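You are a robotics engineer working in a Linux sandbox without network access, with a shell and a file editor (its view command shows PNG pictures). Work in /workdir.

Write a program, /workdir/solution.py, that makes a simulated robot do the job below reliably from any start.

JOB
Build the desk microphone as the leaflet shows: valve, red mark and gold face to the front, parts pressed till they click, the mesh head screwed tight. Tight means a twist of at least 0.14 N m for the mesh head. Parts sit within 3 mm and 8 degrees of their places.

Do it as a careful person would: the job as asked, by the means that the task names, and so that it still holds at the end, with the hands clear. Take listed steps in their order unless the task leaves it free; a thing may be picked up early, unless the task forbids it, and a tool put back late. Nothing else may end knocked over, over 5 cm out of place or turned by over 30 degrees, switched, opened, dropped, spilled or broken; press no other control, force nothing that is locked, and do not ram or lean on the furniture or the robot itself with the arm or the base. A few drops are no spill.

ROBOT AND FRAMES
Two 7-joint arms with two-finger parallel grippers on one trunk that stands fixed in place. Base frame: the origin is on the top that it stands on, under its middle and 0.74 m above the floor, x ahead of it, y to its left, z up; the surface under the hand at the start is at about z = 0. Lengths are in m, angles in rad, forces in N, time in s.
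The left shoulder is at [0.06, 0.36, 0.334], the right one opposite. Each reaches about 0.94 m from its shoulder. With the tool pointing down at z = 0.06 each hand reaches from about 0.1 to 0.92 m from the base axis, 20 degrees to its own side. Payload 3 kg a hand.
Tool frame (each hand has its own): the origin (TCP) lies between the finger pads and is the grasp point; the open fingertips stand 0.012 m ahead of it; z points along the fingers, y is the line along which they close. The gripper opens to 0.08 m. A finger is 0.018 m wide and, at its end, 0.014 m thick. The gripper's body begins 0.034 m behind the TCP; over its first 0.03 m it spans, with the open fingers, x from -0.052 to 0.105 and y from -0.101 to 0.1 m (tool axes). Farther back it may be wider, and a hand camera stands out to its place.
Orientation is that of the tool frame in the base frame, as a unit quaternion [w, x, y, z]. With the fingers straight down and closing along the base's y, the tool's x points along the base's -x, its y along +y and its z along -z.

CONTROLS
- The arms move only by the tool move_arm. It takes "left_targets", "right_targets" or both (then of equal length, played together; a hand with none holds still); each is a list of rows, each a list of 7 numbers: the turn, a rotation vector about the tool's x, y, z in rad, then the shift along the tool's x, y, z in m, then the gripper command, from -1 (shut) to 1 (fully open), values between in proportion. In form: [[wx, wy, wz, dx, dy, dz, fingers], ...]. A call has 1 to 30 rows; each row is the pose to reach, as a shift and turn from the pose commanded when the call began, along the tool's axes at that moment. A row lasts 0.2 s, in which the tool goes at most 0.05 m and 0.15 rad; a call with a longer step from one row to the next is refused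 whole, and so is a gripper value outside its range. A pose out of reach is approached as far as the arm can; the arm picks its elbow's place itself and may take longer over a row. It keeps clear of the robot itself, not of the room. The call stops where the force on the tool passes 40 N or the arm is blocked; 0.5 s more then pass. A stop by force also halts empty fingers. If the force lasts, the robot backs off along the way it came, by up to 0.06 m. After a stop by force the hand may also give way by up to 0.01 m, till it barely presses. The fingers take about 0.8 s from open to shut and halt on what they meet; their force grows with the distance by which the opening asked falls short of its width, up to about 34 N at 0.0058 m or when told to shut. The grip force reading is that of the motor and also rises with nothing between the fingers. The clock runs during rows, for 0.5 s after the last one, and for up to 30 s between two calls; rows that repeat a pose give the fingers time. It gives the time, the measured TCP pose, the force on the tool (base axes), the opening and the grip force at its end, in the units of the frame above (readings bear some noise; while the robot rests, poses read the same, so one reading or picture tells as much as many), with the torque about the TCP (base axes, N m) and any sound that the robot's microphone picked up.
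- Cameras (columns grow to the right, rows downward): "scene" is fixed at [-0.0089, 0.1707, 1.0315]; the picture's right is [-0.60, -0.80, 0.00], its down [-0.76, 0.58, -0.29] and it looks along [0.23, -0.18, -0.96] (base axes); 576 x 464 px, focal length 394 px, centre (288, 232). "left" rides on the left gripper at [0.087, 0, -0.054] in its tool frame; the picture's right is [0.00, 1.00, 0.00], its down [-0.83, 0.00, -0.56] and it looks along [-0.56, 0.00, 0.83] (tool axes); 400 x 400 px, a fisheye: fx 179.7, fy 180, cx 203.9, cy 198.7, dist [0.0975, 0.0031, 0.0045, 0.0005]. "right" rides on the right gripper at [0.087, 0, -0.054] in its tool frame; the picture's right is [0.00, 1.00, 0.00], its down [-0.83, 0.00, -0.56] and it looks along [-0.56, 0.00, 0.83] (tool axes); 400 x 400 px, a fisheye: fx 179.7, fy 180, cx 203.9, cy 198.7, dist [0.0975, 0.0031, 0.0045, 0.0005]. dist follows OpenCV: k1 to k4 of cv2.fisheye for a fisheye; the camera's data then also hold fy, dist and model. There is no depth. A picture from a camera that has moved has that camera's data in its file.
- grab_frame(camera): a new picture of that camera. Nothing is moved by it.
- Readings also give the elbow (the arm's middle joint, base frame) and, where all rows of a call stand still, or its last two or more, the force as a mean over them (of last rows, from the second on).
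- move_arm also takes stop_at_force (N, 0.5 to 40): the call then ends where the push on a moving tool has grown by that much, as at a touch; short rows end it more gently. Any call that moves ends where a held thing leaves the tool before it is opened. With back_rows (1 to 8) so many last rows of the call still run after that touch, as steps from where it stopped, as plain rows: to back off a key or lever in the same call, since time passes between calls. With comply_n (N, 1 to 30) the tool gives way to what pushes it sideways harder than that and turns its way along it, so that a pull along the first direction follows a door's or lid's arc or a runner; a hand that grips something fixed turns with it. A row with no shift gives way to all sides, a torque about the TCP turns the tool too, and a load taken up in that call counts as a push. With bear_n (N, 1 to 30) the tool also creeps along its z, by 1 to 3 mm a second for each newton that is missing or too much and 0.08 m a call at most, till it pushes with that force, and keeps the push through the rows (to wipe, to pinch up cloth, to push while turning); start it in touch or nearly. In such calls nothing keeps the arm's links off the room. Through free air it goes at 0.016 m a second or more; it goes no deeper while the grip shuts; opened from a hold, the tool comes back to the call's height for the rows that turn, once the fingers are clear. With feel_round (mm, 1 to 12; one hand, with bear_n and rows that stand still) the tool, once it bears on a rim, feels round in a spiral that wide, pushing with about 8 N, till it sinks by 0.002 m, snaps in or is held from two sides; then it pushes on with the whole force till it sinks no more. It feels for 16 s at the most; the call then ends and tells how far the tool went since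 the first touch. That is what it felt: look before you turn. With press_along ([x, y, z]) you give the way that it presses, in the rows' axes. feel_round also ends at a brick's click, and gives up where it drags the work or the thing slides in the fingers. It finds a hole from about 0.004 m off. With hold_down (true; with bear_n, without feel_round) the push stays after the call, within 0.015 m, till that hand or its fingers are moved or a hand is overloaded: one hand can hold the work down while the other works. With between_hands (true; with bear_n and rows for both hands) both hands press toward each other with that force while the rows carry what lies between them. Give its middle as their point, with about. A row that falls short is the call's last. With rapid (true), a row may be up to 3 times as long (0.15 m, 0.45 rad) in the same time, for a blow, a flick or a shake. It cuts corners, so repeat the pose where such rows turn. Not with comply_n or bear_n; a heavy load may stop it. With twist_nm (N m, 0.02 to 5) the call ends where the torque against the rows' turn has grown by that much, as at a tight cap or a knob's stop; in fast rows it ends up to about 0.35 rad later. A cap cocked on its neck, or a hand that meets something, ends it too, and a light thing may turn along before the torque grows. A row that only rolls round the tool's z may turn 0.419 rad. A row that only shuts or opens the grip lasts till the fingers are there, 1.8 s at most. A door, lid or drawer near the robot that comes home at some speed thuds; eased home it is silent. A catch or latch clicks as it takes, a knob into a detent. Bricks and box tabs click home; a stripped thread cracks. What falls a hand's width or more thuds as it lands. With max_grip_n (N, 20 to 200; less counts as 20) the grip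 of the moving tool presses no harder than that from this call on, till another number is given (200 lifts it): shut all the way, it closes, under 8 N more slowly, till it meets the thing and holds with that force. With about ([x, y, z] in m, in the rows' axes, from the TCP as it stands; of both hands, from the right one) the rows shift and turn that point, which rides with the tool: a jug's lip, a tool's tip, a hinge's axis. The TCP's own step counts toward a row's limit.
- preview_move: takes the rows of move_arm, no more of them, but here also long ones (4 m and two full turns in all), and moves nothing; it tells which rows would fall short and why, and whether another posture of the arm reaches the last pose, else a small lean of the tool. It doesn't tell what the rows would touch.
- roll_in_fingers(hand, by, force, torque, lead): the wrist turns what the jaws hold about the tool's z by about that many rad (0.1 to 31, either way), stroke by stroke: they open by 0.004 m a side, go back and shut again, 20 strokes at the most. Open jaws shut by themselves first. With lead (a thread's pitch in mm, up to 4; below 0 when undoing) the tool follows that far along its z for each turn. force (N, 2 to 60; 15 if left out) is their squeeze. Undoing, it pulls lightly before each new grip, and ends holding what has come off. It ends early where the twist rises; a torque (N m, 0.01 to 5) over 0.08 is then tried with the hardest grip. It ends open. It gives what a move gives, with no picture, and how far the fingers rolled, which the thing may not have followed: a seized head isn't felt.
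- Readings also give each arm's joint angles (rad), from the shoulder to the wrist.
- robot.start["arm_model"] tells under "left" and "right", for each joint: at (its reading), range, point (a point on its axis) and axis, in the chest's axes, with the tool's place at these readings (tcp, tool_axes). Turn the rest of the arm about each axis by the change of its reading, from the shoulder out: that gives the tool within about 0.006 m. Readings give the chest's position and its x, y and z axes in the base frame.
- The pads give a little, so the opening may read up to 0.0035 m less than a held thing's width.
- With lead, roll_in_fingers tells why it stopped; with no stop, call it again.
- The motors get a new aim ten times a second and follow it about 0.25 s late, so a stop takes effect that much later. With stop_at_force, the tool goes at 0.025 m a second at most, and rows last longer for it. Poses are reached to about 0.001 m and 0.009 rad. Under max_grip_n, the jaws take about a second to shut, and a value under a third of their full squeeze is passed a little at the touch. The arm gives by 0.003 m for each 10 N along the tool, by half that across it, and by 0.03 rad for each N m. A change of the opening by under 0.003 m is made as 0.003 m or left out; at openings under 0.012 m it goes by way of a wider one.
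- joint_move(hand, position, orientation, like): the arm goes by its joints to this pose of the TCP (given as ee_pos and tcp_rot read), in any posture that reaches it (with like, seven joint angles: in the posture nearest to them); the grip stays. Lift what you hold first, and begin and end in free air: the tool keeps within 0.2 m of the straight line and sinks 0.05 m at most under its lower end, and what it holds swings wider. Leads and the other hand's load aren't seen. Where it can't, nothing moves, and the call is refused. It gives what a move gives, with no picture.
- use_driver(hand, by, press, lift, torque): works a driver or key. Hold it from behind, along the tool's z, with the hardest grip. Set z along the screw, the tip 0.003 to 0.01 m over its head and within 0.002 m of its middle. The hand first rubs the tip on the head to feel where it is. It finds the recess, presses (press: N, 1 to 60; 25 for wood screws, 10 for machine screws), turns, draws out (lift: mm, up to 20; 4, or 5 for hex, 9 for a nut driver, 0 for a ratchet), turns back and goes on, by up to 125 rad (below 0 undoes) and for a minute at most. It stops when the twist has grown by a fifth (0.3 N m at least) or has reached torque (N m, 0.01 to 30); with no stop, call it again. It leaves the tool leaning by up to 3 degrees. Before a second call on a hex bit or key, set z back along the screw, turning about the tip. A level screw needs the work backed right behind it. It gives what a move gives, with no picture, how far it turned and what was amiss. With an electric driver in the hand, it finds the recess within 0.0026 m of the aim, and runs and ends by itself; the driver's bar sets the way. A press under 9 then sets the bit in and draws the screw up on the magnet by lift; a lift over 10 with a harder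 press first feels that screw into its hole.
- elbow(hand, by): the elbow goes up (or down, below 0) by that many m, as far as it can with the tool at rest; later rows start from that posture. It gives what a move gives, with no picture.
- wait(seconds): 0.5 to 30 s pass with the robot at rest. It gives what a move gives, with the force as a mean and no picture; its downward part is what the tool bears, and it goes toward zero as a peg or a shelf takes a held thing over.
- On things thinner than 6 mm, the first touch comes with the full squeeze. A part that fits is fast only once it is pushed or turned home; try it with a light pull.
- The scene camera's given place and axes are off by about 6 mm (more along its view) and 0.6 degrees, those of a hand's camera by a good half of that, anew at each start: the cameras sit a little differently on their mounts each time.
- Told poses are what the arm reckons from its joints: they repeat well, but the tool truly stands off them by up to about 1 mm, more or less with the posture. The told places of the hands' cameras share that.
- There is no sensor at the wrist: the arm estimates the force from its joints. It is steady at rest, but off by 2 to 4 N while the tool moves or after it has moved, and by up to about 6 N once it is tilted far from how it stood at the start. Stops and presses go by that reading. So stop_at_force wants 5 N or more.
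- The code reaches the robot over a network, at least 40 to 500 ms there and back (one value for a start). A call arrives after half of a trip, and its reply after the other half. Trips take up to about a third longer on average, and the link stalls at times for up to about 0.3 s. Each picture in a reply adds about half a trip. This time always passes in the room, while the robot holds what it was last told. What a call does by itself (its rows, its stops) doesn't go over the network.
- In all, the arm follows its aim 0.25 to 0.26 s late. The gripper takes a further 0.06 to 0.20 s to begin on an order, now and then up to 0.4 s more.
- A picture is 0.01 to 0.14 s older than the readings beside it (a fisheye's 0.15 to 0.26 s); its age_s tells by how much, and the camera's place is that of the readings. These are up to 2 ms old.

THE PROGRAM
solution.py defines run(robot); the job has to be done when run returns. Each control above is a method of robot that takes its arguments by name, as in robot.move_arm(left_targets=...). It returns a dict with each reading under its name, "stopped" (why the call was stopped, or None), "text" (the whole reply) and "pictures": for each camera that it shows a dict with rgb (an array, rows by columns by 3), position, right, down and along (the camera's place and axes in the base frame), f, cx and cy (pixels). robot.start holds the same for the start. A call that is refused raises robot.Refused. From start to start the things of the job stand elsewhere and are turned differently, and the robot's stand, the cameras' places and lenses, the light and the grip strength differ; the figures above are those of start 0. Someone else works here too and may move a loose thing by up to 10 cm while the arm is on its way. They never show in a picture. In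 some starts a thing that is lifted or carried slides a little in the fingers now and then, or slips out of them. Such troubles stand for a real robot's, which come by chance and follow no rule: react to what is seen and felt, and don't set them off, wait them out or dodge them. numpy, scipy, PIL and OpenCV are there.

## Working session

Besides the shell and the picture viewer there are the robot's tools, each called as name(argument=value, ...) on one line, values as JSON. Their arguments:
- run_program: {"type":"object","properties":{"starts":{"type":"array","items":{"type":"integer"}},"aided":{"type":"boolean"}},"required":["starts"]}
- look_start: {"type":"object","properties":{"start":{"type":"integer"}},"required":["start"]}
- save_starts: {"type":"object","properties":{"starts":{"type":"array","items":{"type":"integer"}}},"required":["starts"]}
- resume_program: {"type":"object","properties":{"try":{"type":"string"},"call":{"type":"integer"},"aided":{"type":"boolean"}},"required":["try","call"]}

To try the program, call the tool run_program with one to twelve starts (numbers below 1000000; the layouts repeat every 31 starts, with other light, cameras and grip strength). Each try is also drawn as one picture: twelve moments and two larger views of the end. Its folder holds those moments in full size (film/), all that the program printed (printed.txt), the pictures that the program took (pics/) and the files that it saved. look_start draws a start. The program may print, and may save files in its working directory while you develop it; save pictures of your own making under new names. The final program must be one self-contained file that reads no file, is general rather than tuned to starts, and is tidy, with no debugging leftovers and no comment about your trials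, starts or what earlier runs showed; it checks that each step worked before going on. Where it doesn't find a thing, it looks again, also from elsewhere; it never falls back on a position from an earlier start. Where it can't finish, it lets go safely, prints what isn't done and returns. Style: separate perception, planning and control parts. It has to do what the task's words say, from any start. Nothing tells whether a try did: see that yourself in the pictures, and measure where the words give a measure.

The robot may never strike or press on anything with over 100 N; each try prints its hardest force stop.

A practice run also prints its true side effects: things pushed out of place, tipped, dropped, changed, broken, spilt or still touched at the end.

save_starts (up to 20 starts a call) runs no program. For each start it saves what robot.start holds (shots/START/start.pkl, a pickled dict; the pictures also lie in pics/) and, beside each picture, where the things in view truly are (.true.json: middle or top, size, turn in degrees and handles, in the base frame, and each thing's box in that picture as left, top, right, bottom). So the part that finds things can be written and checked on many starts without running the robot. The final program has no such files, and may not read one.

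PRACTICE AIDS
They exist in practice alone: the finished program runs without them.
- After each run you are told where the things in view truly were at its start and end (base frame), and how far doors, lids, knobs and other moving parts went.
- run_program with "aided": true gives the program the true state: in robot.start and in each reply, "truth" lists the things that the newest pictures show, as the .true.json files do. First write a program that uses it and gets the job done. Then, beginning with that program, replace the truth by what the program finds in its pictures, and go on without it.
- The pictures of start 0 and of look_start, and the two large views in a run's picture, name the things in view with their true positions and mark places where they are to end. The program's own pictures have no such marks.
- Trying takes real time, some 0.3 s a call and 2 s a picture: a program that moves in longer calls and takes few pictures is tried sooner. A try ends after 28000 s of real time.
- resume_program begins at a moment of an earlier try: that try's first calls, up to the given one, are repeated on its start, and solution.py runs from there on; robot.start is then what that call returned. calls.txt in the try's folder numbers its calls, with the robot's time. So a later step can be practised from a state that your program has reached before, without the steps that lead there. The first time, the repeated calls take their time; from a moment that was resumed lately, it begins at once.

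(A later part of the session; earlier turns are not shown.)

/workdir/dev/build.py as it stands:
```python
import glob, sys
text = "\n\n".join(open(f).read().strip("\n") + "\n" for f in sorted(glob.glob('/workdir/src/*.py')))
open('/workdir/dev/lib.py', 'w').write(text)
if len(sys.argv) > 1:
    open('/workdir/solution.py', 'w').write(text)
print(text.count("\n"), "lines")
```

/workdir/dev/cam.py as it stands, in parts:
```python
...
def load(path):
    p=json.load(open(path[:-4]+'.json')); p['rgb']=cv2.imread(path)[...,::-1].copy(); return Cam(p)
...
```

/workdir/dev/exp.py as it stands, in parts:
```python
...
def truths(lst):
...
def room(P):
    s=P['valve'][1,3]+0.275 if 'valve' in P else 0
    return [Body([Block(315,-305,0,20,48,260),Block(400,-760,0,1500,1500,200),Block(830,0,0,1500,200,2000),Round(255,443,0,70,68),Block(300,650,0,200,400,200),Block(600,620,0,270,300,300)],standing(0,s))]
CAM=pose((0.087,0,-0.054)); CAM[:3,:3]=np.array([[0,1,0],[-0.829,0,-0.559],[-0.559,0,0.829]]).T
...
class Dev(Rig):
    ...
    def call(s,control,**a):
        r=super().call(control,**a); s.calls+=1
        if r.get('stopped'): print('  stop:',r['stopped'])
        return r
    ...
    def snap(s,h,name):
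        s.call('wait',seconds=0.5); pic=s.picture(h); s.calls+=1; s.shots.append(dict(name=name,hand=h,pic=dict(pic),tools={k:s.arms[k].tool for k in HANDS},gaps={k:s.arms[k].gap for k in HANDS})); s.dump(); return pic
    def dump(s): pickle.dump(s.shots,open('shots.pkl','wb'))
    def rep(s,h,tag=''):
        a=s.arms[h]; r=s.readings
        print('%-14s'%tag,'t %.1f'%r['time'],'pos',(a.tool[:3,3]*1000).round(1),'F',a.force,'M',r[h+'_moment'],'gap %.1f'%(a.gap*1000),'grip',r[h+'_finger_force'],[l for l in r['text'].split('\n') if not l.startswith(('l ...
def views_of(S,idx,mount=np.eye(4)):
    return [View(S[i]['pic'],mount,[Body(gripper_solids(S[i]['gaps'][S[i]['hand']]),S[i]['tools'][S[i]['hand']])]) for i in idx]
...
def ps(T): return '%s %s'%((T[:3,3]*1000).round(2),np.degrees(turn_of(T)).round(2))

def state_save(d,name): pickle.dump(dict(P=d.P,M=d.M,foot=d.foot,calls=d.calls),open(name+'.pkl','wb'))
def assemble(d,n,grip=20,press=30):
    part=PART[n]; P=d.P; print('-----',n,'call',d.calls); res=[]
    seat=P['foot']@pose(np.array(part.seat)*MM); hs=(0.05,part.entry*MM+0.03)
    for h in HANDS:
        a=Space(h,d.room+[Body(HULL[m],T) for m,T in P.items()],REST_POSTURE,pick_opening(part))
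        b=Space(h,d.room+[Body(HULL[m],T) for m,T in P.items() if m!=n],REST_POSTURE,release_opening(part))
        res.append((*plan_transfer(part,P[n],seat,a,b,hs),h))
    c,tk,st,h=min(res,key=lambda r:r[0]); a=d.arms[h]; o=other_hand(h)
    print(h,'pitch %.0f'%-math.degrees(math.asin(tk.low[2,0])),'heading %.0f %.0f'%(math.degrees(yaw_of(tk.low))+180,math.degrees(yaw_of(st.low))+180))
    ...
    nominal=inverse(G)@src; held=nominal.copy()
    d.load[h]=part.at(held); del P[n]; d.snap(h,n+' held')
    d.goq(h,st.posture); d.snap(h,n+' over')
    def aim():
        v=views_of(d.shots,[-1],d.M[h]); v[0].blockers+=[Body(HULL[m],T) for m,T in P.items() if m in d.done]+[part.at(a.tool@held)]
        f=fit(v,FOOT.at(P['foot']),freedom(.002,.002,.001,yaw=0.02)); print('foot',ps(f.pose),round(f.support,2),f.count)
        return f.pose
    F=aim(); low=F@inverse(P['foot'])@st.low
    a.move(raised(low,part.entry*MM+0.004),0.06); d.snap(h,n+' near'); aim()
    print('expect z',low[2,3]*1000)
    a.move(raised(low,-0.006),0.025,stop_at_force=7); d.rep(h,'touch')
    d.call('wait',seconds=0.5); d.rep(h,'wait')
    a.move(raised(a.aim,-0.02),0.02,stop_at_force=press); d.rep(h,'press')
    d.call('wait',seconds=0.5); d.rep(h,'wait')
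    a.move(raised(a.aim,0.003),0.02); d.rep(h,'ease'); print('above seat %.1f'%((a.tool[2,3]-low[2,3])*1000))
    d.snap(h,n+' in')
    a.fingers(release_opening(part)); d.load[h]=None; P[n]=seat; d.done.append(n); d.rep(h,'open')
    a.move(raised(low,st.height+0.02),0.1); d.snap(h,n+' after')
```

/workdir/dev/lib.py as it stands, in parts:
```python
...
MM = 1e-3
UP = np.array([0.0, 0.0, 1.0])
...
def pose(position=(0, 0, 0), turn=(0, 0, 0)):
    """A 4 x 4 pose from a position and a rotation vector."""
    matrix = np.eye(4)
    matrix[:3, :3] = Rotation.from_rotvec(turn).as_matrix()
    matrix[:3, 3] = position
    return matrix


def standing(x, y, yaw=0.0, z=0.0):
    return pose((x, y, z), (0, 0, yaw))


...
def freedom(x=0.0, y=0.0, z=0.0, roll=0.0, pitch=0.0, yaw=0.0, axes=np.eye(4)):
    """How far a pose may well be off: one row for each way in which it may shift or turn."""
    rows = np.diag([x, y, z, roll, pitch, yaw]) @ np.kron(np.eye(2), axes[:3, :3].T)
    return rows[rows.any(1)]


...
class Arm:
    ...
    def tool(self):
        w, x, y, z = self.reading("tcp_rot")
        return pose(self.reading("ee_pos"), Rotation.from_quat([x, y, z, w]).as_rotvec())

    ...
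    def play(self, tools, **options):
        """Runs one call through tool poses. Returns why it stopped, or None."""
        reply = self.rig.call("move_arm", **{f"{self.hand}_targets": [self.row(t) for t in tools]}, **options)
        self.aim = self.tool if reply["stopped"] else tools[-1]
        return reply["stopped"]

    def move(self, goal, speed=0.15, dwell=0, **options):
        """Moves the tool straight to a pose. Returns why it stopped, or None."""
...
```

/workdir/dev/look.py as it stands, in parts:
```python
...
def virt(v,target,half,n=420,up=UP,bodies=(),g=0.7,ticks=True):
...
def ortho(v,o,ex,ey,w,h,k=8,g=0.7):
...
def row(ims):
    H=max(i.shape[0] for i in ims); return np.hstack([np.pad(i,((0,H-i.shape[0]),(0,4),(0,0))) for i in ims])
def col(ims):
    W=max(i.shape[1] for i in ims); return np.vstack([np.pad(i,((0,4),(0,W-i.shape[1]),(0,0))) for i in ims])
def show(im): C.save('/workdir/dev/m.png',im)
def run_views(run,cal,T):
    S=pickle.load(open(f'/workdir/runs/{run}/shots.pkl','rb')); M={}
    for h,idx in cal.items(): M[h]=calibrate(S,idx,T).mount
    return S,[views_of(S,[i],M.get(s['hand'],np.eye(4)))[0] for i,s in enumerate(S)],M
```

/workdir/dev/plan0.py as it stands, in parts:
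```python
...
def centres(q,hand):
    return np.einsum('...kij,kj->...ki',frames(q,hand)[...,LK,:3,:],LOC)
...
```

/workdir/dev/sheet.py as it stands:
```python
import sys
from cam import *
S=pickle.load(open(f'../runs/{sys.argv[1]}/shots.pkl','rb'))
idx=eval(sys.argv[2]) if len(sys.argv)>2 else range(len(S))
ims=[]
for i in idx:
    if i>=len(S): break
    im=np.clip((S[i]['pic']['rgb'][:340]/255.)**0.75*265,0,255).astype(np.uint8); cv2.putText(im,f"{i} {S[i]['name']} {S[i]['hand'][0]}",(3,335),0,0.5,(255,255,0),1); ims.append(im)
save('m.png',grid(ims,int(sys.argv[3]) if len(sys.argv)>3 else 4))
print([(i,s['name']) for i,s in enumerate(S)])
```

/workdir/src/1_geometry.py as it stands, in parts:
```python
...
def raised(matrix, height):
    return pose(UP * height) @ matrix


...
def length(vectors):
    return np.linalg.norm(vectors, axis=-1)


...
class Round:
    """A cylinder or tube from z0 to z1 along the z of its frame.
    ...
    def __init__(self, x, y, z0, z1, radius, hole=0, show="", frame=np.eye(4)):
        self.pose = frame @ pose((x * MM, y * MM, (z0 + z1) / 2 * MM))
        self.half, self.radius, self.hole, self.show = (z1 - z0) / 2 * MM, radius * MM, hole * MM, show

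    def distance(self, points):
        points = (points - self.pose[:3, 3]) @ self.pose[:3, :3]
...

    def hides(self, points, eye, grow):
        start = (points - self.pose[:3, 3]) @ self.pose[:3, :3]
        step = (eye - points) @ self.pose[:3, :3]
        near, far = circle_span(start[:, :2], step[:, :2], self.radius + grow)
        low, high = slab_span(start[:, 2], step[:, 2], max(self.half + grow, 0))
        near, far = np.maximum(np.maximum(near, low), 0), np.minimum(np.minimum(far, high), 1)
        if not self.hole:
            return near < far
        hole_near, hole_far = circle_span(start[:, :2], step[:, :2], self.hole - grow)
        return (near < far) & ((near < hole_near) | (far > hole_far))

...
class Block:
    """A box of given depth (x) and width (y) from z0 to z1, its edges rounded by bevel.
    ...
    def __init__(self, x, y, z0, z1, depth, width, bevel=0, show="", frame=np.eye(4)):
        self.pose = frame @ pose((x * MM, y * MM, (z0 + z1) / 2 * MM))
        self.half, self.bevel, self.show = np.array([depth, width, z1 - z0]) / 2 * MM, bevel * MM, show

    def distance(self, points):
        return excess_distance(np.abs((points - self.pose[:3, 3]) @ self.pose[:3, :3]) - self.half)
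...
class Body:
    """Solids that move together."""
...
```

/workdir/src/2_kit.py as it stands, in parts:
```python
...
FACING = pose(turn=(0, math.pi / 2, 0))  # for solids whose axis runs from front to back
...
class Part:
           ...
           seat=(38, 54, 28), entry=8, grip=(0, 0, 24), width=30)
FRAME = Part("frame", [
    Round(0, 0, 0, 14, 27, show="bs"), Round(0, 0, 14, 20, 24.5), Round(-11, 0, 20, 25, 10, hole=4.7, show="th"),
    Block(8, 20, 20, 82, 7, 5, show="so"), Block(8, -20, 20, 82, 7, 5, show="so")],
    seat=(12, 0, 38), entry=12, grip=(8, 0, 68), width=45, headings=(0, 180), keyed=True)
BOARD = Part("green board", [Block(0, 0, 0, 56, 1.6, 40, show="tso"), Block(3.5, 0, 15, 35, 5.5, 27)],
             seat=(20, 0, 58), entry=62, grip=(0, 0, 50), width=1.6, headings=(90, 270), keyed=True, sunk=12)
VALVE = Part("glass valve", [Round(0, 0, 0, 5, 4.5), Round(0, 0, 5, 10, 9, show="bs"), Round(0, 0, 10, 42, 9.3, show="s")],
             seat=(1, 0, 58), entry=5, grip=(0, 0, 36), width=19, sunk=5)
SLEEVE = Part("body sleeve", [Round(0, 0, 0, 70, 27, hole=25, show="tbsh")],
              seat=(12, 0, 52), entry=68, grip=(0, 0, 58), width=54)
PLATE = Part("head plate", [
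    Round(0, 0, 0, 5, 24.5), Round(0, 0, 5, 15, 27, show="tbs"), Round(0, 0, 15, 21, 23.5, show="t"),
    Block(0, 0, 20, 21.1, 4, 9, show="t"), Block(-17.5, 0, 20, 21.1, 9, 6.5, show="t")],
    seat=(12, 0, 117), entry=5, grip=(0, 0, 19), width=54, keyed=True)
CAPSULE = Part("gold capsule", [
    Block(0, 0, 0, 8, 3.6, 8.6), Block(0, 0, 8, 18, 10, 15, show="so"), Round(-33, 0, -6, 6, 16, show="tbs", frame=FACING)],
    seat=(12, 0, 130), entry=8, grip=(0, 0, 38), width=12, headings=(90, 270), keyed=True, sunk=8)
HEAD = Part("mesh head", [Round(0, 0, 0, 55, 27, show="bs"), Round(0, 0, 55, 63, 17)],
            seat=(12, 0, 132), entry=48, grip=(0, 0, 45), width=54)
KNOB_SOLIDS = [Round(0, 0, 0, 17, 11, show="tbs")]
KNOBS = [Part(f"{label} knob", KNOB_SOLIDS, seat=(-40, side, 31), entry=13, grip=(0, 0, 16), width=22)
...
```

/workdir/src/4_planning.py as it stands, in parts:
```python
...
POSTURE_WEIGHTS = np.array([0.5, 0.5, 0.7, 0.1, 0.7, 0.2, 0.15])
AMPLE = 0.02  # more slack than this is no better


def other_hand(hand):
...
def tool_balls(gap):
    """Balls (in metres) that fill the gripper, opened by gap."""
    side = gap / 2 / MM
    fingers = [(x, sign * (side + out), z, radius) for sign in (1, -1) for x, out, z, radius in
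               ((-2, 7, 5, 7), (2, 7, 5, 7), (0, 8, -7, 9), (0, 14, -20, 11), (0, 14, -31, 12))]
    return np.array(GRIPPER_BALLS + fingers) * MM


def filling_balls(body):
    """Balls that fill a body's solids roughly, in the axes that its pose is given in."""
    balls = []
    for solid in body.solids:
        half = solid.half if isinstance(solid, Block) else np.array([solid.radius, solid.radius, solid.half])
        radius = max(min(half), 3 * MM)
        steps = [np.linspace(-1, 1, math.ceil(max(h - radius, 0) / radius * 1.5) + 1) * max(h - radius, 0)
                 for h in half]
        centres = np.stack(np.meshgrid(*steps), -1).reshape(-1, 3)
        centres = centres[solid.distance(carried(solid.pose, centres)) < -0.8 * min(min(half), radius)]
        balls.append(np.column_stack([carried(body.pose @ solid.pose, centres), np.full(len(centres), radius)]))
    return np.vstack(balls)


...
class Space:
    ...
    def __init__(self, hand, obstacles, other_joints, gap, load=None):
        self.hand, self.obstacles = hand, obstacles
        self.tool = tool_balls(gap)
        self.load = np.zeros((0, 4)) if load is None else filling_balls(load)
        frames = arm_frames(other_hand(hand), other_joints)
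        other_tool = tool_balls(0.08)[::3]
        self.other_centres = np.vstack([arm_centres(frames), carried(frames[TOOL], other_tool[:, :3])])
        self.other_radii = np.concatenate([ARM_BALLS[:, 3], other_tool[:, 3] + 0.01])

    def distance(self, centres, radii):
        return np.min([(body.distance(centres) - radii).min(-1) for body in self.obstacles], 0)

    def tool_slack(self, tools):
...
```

View /workdir/runs/010_start9/film.png

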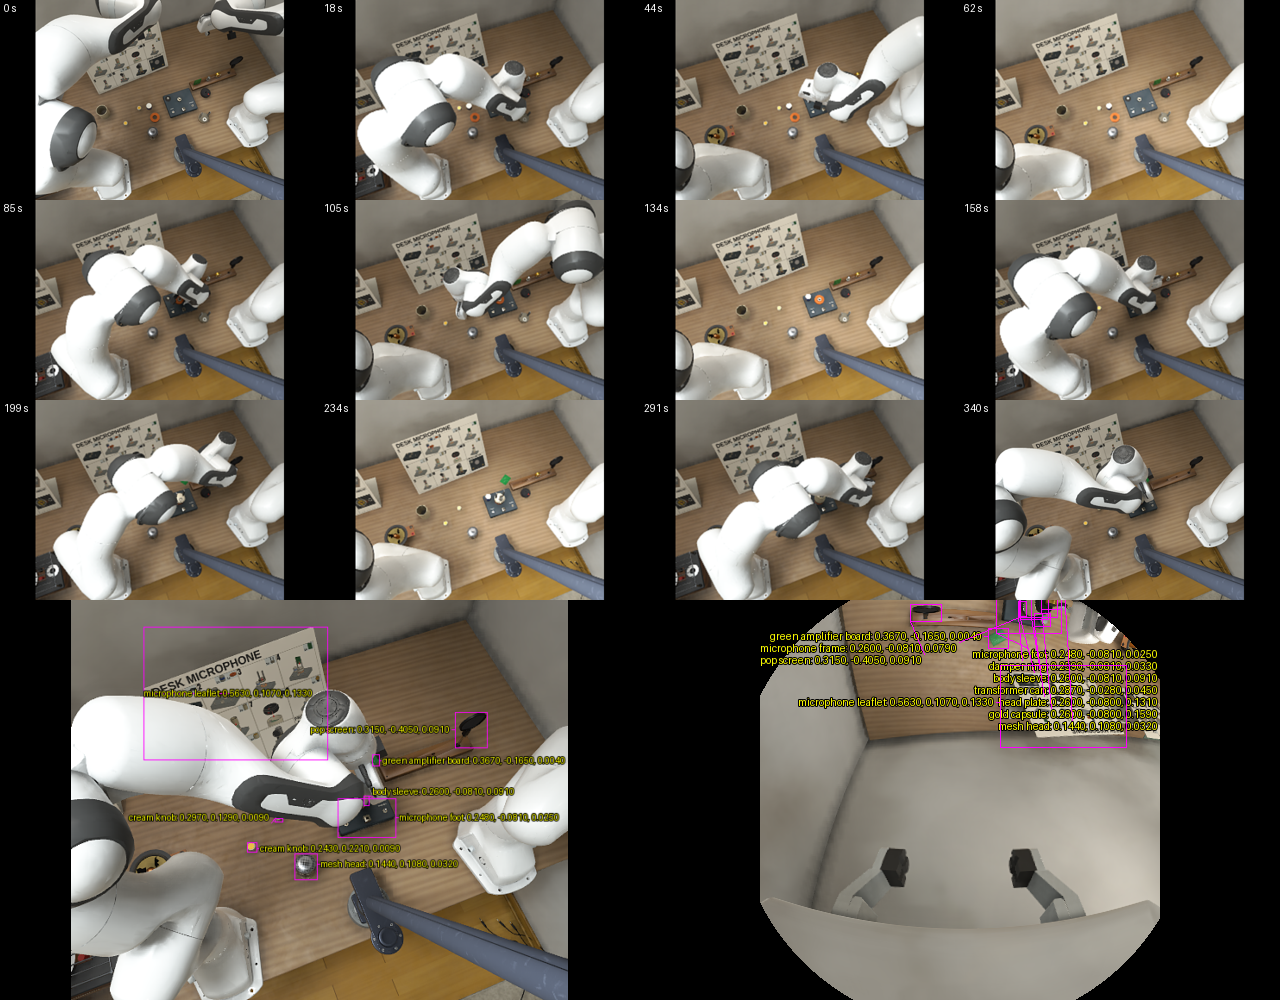

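```bash
cd /workdir/dev; python sheet.py 010_start9 "[12,13,18,19,22,23,24,25,27,28,29,30,31,32,33,36,37,39,42,43,45,48,49,54,55]" 5
```

```text
[(0, 'foot'), (1, 'foot'), (2, 'foot'), (3, 'foot'), (4, 'foot'), (5, 'foot'), (6, 'foot'), (7, 'foot'), (8, 'foot'), (9, 'foot'), (10, 'ring hover'), (11, 'ring held'), (12, 'ring over'), (13, 'ring near'), (14, 'ring in'), (15, 'ring after'), (16, 'can hover'), (17, 'can held'), (18, 'can over'), (19, 'can near'), (20, 'can in'), (21, 'can after'), (22, 'frame hover'), (23, 'frame held'), (24, 'frame over'), (25, 'frame near'), (26, 'frame in'), (27, 'frame after'), (28, 'board hover'), (29, 'board held'), (30, 'board over'), (31, 'board near'), (32, 'board in'), (33, 'board after'), (34, 'valve hover'), (35, 'valve held'), (36, 'valve over'), (37, 'valve near'), (38, 'valve in'), (39, 'valve after'), (40, 'sleeve hover'), (41, 'sleeve held'), (42, 'sleeve over'), (43, 'sleeve near'), (44, 'sleeve in'), (45, 'sleeve after'), (46, 'plate hover'), (47, 'plate held'), (48, 'plate over'), (49, 'plate near'), (50, 'plate in'), (51, 'plate after'), (52, 'capsule hover'), (53, 'capsule held'), (54, 'capsule over'), (55, 'capsule near'), (56, 'capsule in'), (57, 'capsule after')]
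```

View /workdir/dev/m.png

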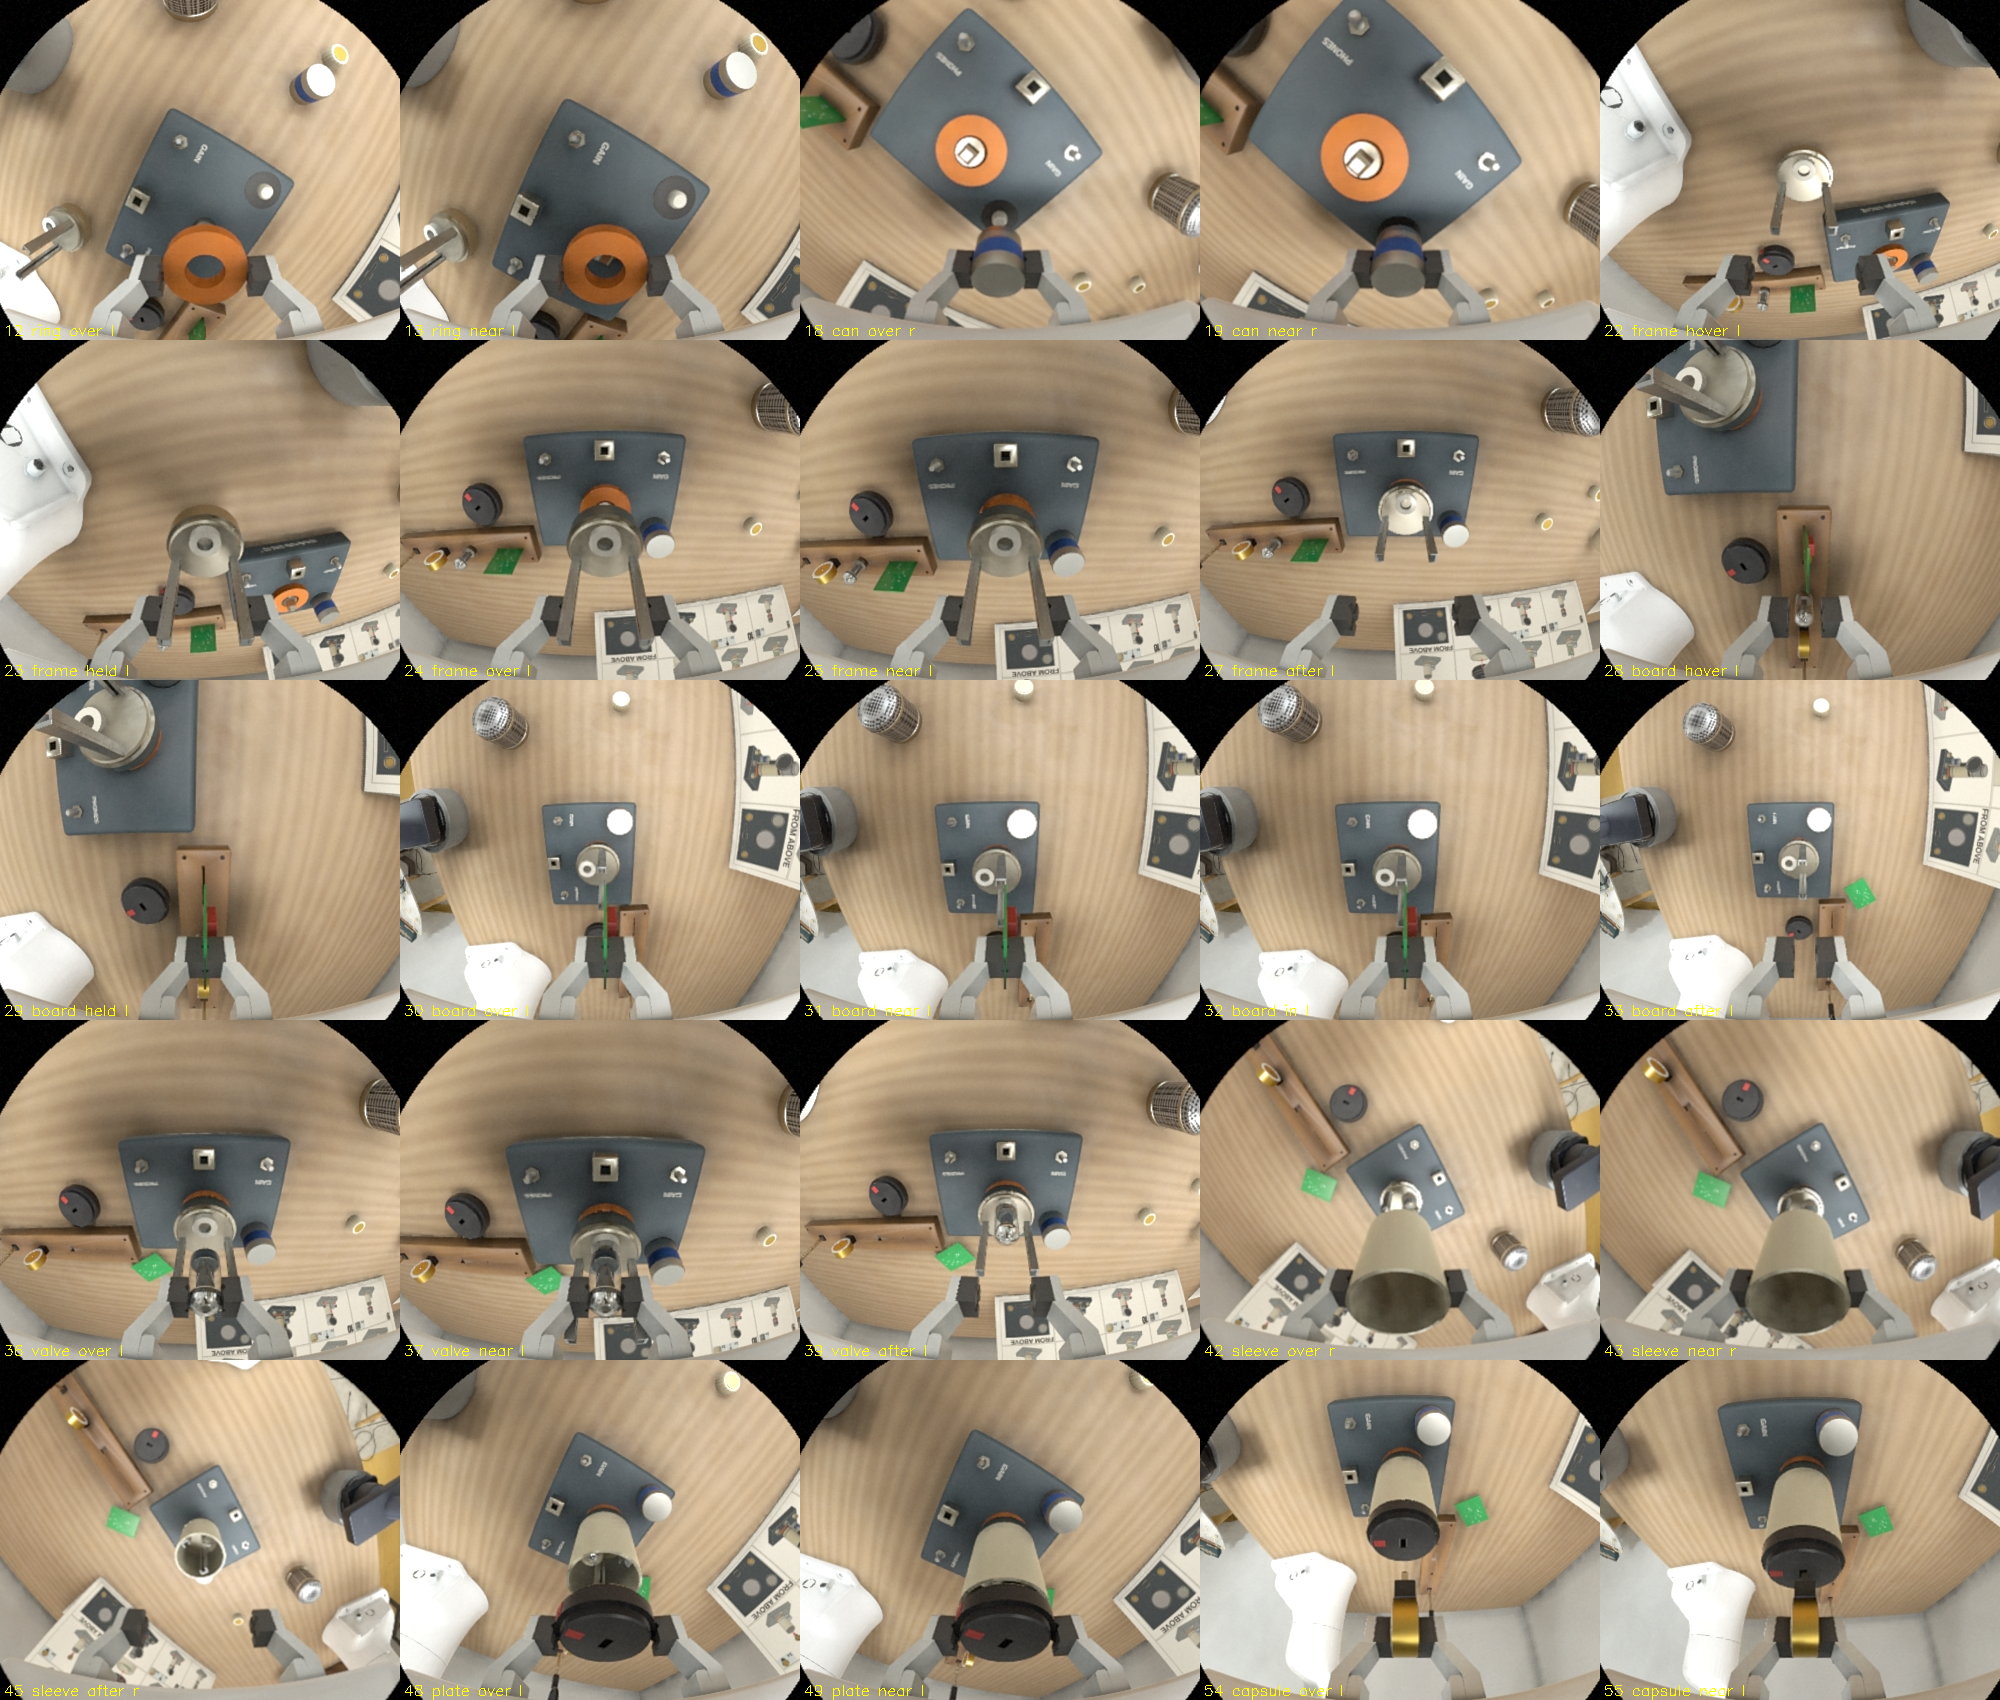

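```bash
cd /workdir/dev; cat > t9.py <<'EOF'
from look import *
S,V,M=run_views('010_start9',dict(left=range(5),right=range(5,10)),standing(.248,-.082,-0.03))
F=standing(.2483,-.0825,math.radians(-1.65)); T=F@pose((.012,0,.038))
for i in (27,30,31,33,36,37): 
    f=fit([V[i]],FOOT.at(F),freedom(.002,.002,.001,yaw=.02)); print(i,ps(f.pose))
FT=lambda i: fit([V[i]],FOOT.at(F),freedom(.002,.002,.001,yaw=.02)).pose@pose((.012,0,.038))
top=lambda v,T,z,k=7: ortho(v,T[:3,3]+UP*z*MM,-T[:3,1],T[:3,0],(-32,32),(-32,32),k)
show(col([row([top(V[i],FT(i),82) for i in(27,30,31,33)]),row([top(V[i],FT(i),z) for i,z in((27,26),(30,26),(36,26),(33,22))]),
 row([virt(V[i],T[:3,3]+UP*z,r,448) for i,z,r in((28,.02,.045),(29,.02,.045),(37,.02,.04),(36,.02,.04))])]))
EOF
python t9.py
```

```text
27 [248.17 -82.64  -0.06] [ 0.    0.   -1.72]
30 [248.38 -82.26   0.  ] [ 0.    0.   -1.64]
31 [248.15 -82.5    0.23] [ 0.    0.   -1.62]
33 [247.91 -82.15   0.14] [ 0.    0.   -1.57]
36 [248.37 -82.76   0.11] [ 0.    0.   -1.59]
37 [248.45 -82.75  -0.13] [ 0.    0.   -1.64]
```

View /workdir/dev/m.png

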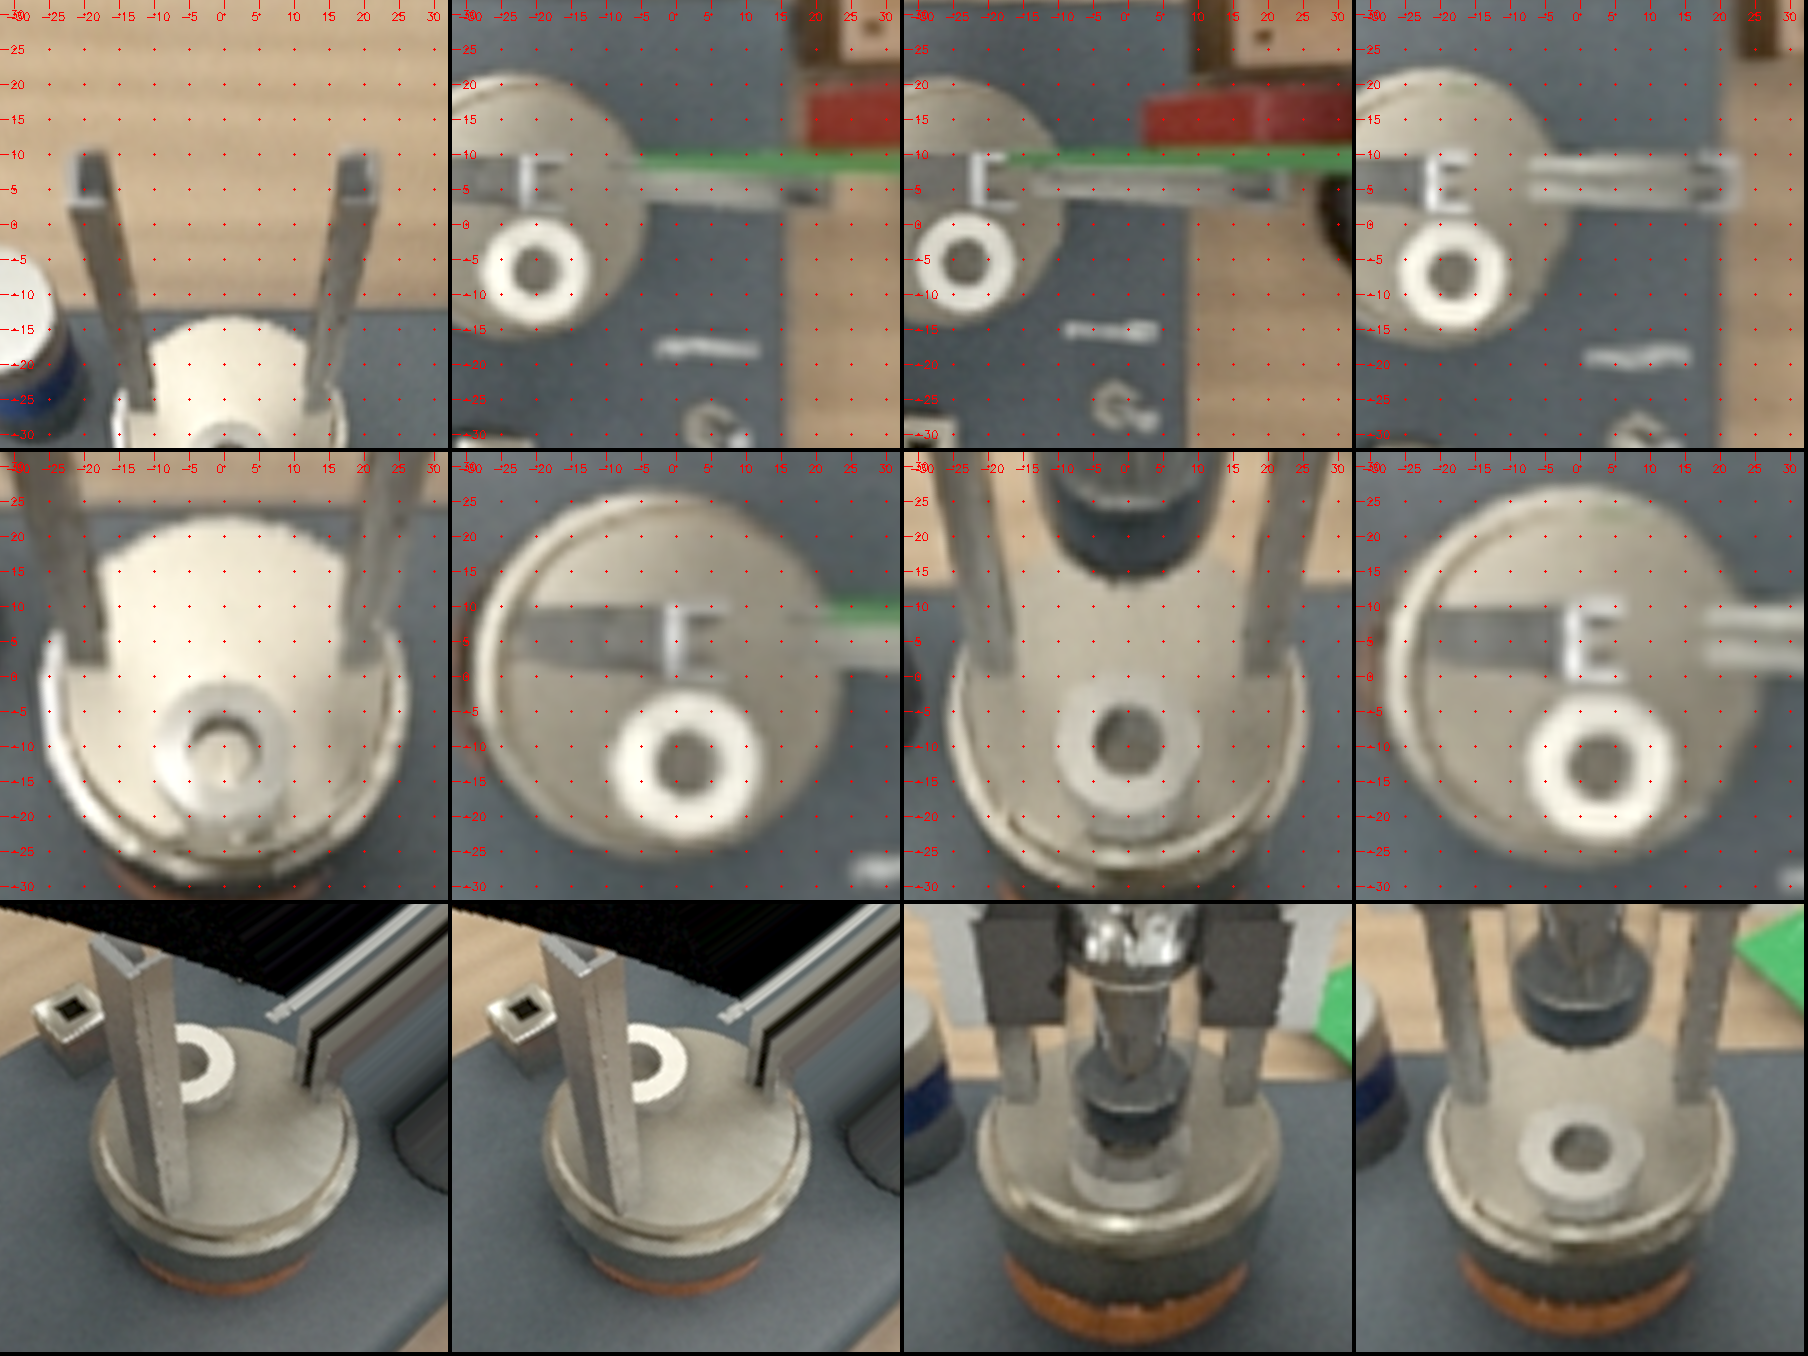

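```bash
cd /workdir; python - <<'EOF'
s=open('src/2_kit.py').read()
a=s.index('FRAME = Part'); b=s.index('KNOB_SOLIDS')
s=s[:a]+'''FRAME = Part("frame", [
    Round(0, 0, 0, 18, 27, show="bs"), Round(0, 0, 18, 22, 24), Round(-12, 0, 22, 28, 10, hole=4.7, show="th"),
    Block(6, 19.8, 22, 82, 8, 5.4, show="so"), Block(6, -19.8, 22, 82, 8, 5.4, show="so")],
    seat=(12, 0, 38), entry=12, grip=(6, 0, 68), width=45, headings=(0, 180), keyed=True)
BOARD = Part("green board", [Block(0, 0, 0, 56, 1.6, 40, show="tso"), Block(3.5, 0, 15, 35, 5.5, 27)],
             seat=(18, 0, 60), entry=60, grip=(0, 0, 50), width=1.6, headings=(90, 270), keyed=True, sunk=12)
VALVE = Part("glass valve", [Round(0, 0, 0, 5, 4.5), Round(0, 0, 5, 10, 9, show="bs"), Round(0, 0, 10, 42, 9.3, show="s")],
             seat=(0, 0, 60), entry=6, grip=(0, 0, 36), width=19, sunk=5)
SLEEVE = Part("body sleeve", [Round(0, 0, 0, 70, 27, hole=25, show="tbsh")],
              seat=(12, 0, 56), entry=64, grip=(0, 0, 58), width=54)
PLATE = Part("head plate", [
    Round(0, 0, 0, 6, 24.5), Round(0, 0, 6, 15, 27, show="tbs"), Round(0, 0, 15, 21, 23.5, show="t"),
    Block(0, 0, 20, 21.1, 4, 9, show="t"), Block(-17.5, 0, 20, 21.1, 9, 6.5, show="t")],
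    seat=(12, 0, 120), entry=6, grip=(0, 0, 19), width=54, keyed=True)
CAPSULE = Part("gold capsule", [
    Block(0, 0, 0, 8, 3.6, 8.6), Block(0, 0, 8, 18, 10, 15, show="so"), Round(-33, 0, -6, 6, 16, show="tbs", frame=FACING)],
    seat=(12, 0, 133), entry=8, grip=(0, 0, 38), width=12, headings=(90, 270), keyed=True, sunk=8)
HEAD = Part("mesh head", [Round(0, 0, 0, 55, 27, show="bs"), Round(0, 0, 55, 63, 17)],
            seat=(12, 0, 135), entry=48, grip=(0, 0, 45), width=54)
'''+s[b:]
open('src/2_kit.py','w').write(s)
s=open('src/4_planning.py').read()
s=s.replace('''        return np.min([(body.distance(centres) - radii).min(-1) for body in self.obstacles], 0)
''','''        """The balls' least distance from the obstacles, for each posture; far ones are left out."""
        least = np.full(centres.shape[:-2], FAR)
        low, high = (centres - radii[:, None]).min((0, 1)), (centres + radii[:, None]).max((0, 1))
        near = length(np.maximum(np.maximum(self.bounds[:, 0] - high, low - self.bounds[:, 1]), 0)) < FAR
        for index in np.flatnonzero(near):
            least = np.minimum(least, (self.obstacles[index].distance(centres) - radii).min(-1))
        return least
''').replace('''        self.tool = tool_balls(gap)
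''','''        self.bounds = np.array([body.bounds() for body in obstacles])
        self.tool = tool_balls(gap)
''').replace("AMPLE = 0.02  # more slack than this is no better\n","AMPLE = 0.02  # more slack than this is no better\nFAR = 0.04\n")
s=s.replace("        half = solid.half if isinstance(solid, Block) else np.array([solid.radius, solid.radius, solid.half])\n","        half = solid.extent\n")
open('src/4_planning.py','w').write(s)
s=open('src/1_geometry.py').read()
s=s.replace("radius * MM, hole * MM, show\n","radius * MM, hole * MM, show\n        self.extent = np.array([self.radius, self.radius, self.half])\n")
s=s.replace("/ 2 * MM, bevel * MM, show\n","/ 2 * MM, bevel * MM, show\n        self.extent = self.half\n")
s=s.replace('''    def hides(self, points, eye, grow):
        into''','''    def bounds(self):
        """The lowest and the highest corner of a box around the body, in the outer axes."""
        poses = [self.pose @ solid.pose for solid in self.solids]
        middles = np.array([place[:3, 3] for place in poses])
        halves = np.array([np.abs(place[:3, :3]) @ solid.extent for place, solid in zip(poses, self.solids)])
        return (middles - halves).min(0), (middles + halves).max(0)

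    def hides(self, points, eye, grow):
        into''')
open('src/1_geometry.py','w').write(s)
s=open('dev/exp.py').read()
s=s.replace("return [Body([Block(315,-305,0,20,48,260),Block(400,-760,0,1500,1500,200),Block(830,0,0,1500,200,2000),Round(255,443,0,70,68),Block(300,650,0,200,400,200),Block(600,620,0,270,300,300)],standing(0,s))]",
"return [Body([b],standing(0,s)) for b in[Block(315,-305,0,20,48,260),Block(400,-760,0,1500,1500,200),Block(830,0,0,1500,200,2000),Round(255,443,0,70,68),Block(300,650,0,200,400,200),Block(600,620,0,270,300,300)]]")
s=s.replace("[l for l in r['text'].split('\\n') if not l.startswith(('left','right','time','chest'))]","[l[:330] for l in r['text'].split('\\n') if not l.startswith(('left','right','time','chest','stop'))]")
s=s.replace("print('  stop:',r['stopped'])","print('  stop:',r['stopped'][:75] if 'commanded' in r['stopped'] else r['stopped'])")
a=s.index("    d.call('wait',seconds=0.5); d.rep(h,'wait')\n    a.move(raised(a.aim,-0.02)"); b=s.index("    d.snap(h,n+' in')")
s=s[:a]+'''    down=(a.aim[:3,:3].T@-UP).tolist()
    if a.tool[2,3]-low[2,3]>0.004 and n!='head' and 'snap' not in d.readings['text']:
        a.play([a.aim],bear_n=9,feel_round=3,press_along=down); a.aim=a.tool; d.rep(h,'feel')
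        if a.tool[2,3]-low[2,3]>0.004: a.move(raised(a.aim,low[2,3]-a.aim[2,3]-0.006),0.025,stop_at_force=7); d.rep(h,'touch2')
    for F in press:
        if 'snap' in d.readings['text']: break
        a.play([a.aim]*5,bear_n=F,press_along=down); a.aim=a.tool; d.rep(h,'bear %d'%F)
    print('above seat %.1f'%((a.tool[2,3]-low[2,3])*1000))
'''+s[b:]
s=s.replace("def assemble(d,n,grip=20,press=30):","def assemble(d,n,grip=200,press=(8,11,14,17,20,23,26)):")
s=s.replace("    a.move(raised(low,st.height+0.02),0.1); d.snap(h,n+' after')","    a.move(raised(a.aim,st.height+0.02),0.1); d.snap(h,n+' after'); pickle.dump(P,open(n+'.pkl','wb'))")
s=s.replace("a.move(raised(low,part.entry*MM+0.004),0.06)","a.move(raised(low,part.entry*MM+0.005),0.06)")
open('dev/exp.py','w').write(s)
EOF
python dev/build.py; cd dev; python t8.py "[9]"; cd ..; cat > solution.py <<'EOF'
import sys,json
sys.path.insert(0,'/workdir/dev')
from exp import *
D=math.radians
def run(robot):
    P=truths(json.load(open('/workdir/shots/9/pics/000_scene.true.json'))['things']); d=Dev(robot,P); d.M=pickle.load(open('/workdir/runs/010_start9/M.pkl','rb')); d.calls=38
    for n in 'ring can frame board valve sleeve plate capsule head'.split(): assemble(d,n,press=(8,) if n in('head','ring') else (8,11,14,17,20,23,26))
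EOF
sed -n 36,41p runs/010_start9/calls.txt
```

```text
859 lines
9 ring:l-20/3.6/4,1 can:r-10/2.0/4,10 frame:l0/1.6/4,25 board:l-10/2.6/4,7 valve:l0/3.3/4,1 sleeve:r-10/2.2/4,11 plate:l0/2.6/5,4 capsule:l20/2.5/4,17 head:r-10/1.8/4,18 knob1:r-20/2.9/5,5 knob2:l20/3.6/5,6 screen:l10/2.7/4,6 24s
36 52.4 s grab_frame
37 54.7 s joint_move
38 56.6 s joint_move
39 62.0 s move_arm
40 63.9 s joint_move
41 65.7 s joint_move
```

resume_program(try="010_start9", call=38, aided=true)

```text
start 9: the program ran to its end; ended at 393 s after 261 calls; force stops 0; side effects: none; picture: runs/011_start9/film.png
truly, at the start (base frame, m): microphone foot middle [0.248, -0.082, 0.025], turned -92.0 degrees; damper ring middle [0.221, 0.07, 0.005], turned -89.0 degrees; green amplifier board middle [0.32, -0.21, 0.036], turned -90.0 degrees; body sleeve middle [0.332, 0.309, 0.035], turned -115.0 degrees; transformer can middle [0.285, 0.079, 0.016], turned -106.0 degrees; microphone frame middle [0.128, -0.164, 0.041], turned -103.0 degrees; glass valve middle [0.315, -0.275, 0.038], turned -90.0 degrees; head plate middle [0.252, -0.234, 0.011], turned -62.0 degrees; gold capsule middle [0.315, -0.33, 0.037], turned -90.0 degrees; mesh head middle [0.144, 0.108, 0.032], turned -118.0 degrees; cream knob middle [0.297, 0.129, 0.009], turned -79.0 degrees; cream knob middle [0.243, 0.221, 0.009], turned -117.0 degrees; pop screen middle [0.315, -0.405, 0.091], turned -90.0 degrees; microphone leaflet middle [0.563, 0.107, 0.133], turned -86.0 degrees
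truly, at the end (base frame, m): microphone foot middle [0.247, -0.082, 0.025], turned -92.0 degrees; damper ring middle [0.26, -0.082, 0.033], turned -107.0 degrees; body sleeve middle [0.26, -0.082, 0.091], turned -122.0 degrees; transformer can middle [0.287, -0.029, 0.045], turned -122.0 degrees; microphone frame middle [0.259, -0.082, 0.079], turned -92.0 degrees; head plate middle [0.259, -0.082, 0.131], turned -92.0 degrees; gold capsule middle [0.259, -0.082, 0.158], turned -92.0 degrees; mesh head middle [0.259, -0.082, 0.171], turned -136.0 degrees; cream knob middle [0.297, 0.129, 0.009], turned -79.0 degrees; cream knob middle [0.243, 0.221, 0.009], turned -117.0 degrees; pop screen middle [0.315, -0.405, 0.091], turned -90.0 degrees; microphone leaflet middle [0.563, 0.107, 0.133], turned -86.0 degrees
g [ 315. -330.   12.] [0. 0. 0.] fit [ 315.83 -331.34   12.  ] [0.   0.   0.02] 0.75 50
down           t 329.8 pos [ 316.1 -331.9   52.7] F [0.9 1.4 1. ] M [-0.08, -0.07, 0.08] gap 27.5 grip 0.1 []
grip           t 330.9 pos [ 315.7 -331.1   52.7] F [0.7 1.7 1.1] M [-0.09, -0.11, -0.01] gap 11.6 grip 40.8 []
lift           t 332.5 pos [ 315.8 -331.1  102. ] F [-0.4  0.4  0.7] M [-0.04, -0.13, -0.14] gap 11.6 grip 40.9 []
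foot [247.97 -82.83   0.02] [ 0.    0.   -1.53] 0.98 67
foot [248.24 -83.22   0.12] [ 0.    0.   -1.54] 0.99 70
expect z 173.37002612965765
  stop: stopped in row 4 (left hand): the force on the tool changed by as much as w
touch          t 342.6 pos [259.9 -84.  175.2] F [0.6 1.3 3.5] M [-0.16, -0.07, 0.02] gap 11.6 grip 40.9 []
bear 8         t 344.2 pos [260.  -84.3 175. ] F [-0.5  3.5  9.9] M [-0.02, 0.0, 0.09] gap 11.6 grip 42.4 []
bear 11        t 345.8 pos [260.1 -84.4 175. ] F [-2.3  4.4 14.6] M [-0.01, 0.06, 0.08] gap 11.6 grip 40.7 []
bear 14        t 347.4 pos [260.  -84.4 175. ] F [-2.5  3.5 13.7] M [-0.05, 0.01, 0.14] gap 11.6 grip 41.3 []
bear 17        t 349.0 pos [260.1 -84.5 174.8] F [-4.   6.3 18.5] M [0.01, 0.07, 0.16] gap 11.6 grip 40.6 []
bear 20        t 350.5 pos [259.5 -83.9 173.9] F [-5.4  6.  17.8] M [0.07, -0.03, 0.08] gap 11.6 grip 41.3 ['heard: snap']
above seat 0.5
open           t 353.6 pos [259.4 -83.8 173.8] F [-0.3  0.6  0.7] M [0.06, -0.16, 0.12] gap 22.4 grip 0.1 []
----- head call 272
right pitch -10 heading 77 58
lying [144. 108.   0.] [  0.   0. -28.] fit [144.69 107.71   0.  ] [  0.   0. -28.] 0.55 50
down           t 372.9 pos [144.2 108.4  46.5] F [-1.5  0.1  0.5] M [0.22, 0.01, 0.15] gap 69.7 grip 0.1 []
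grip           t 374.6 pos [144.1 108.4  46.6] F [-1.5  0.1  0.3] M [0.21, 0.01, 0.14] gap 52.7 grip 40.9 []
lift           t 376.2 pos [143.5 108.   96.2] F [-1.2 -0.6 -1.8] M [0.16, -0.05, 0.12] gap 52.7 grip 41.2 []
foot [247.22 -82.69   0.27] [ 0.    0.   -1.66] 1.0 63
foot [247.03 -82.69   0.25] [ 0.    0.   -1.69] 1.0 70
expect z 181.64801125581153
  stop: stopped in row 12 (right hand): the force on the tool changed by as much as
touch          t 386.0 pos [259.8 -82.3 186.2] F [-0.7  1.5  0.4] M [-0.01, 0.03, 0.11] gap 52.4 grip 40.7 ['heard: pop']
bear 8         t 387.6 pos [259.8 -82.3 186.2] F [-1.1  1.7  8. ] M [-0.04, 0.08, 0.1] gap 52.4 grip 40.8 []
above seat 4.6
open           t 390.4 pos [259.7 -82.4 186.1] F [-0.2  0.7  0. ] M [0.02, 0.06, 0.09] gap 63.6 grip 0.0 ['heard: snap']
```

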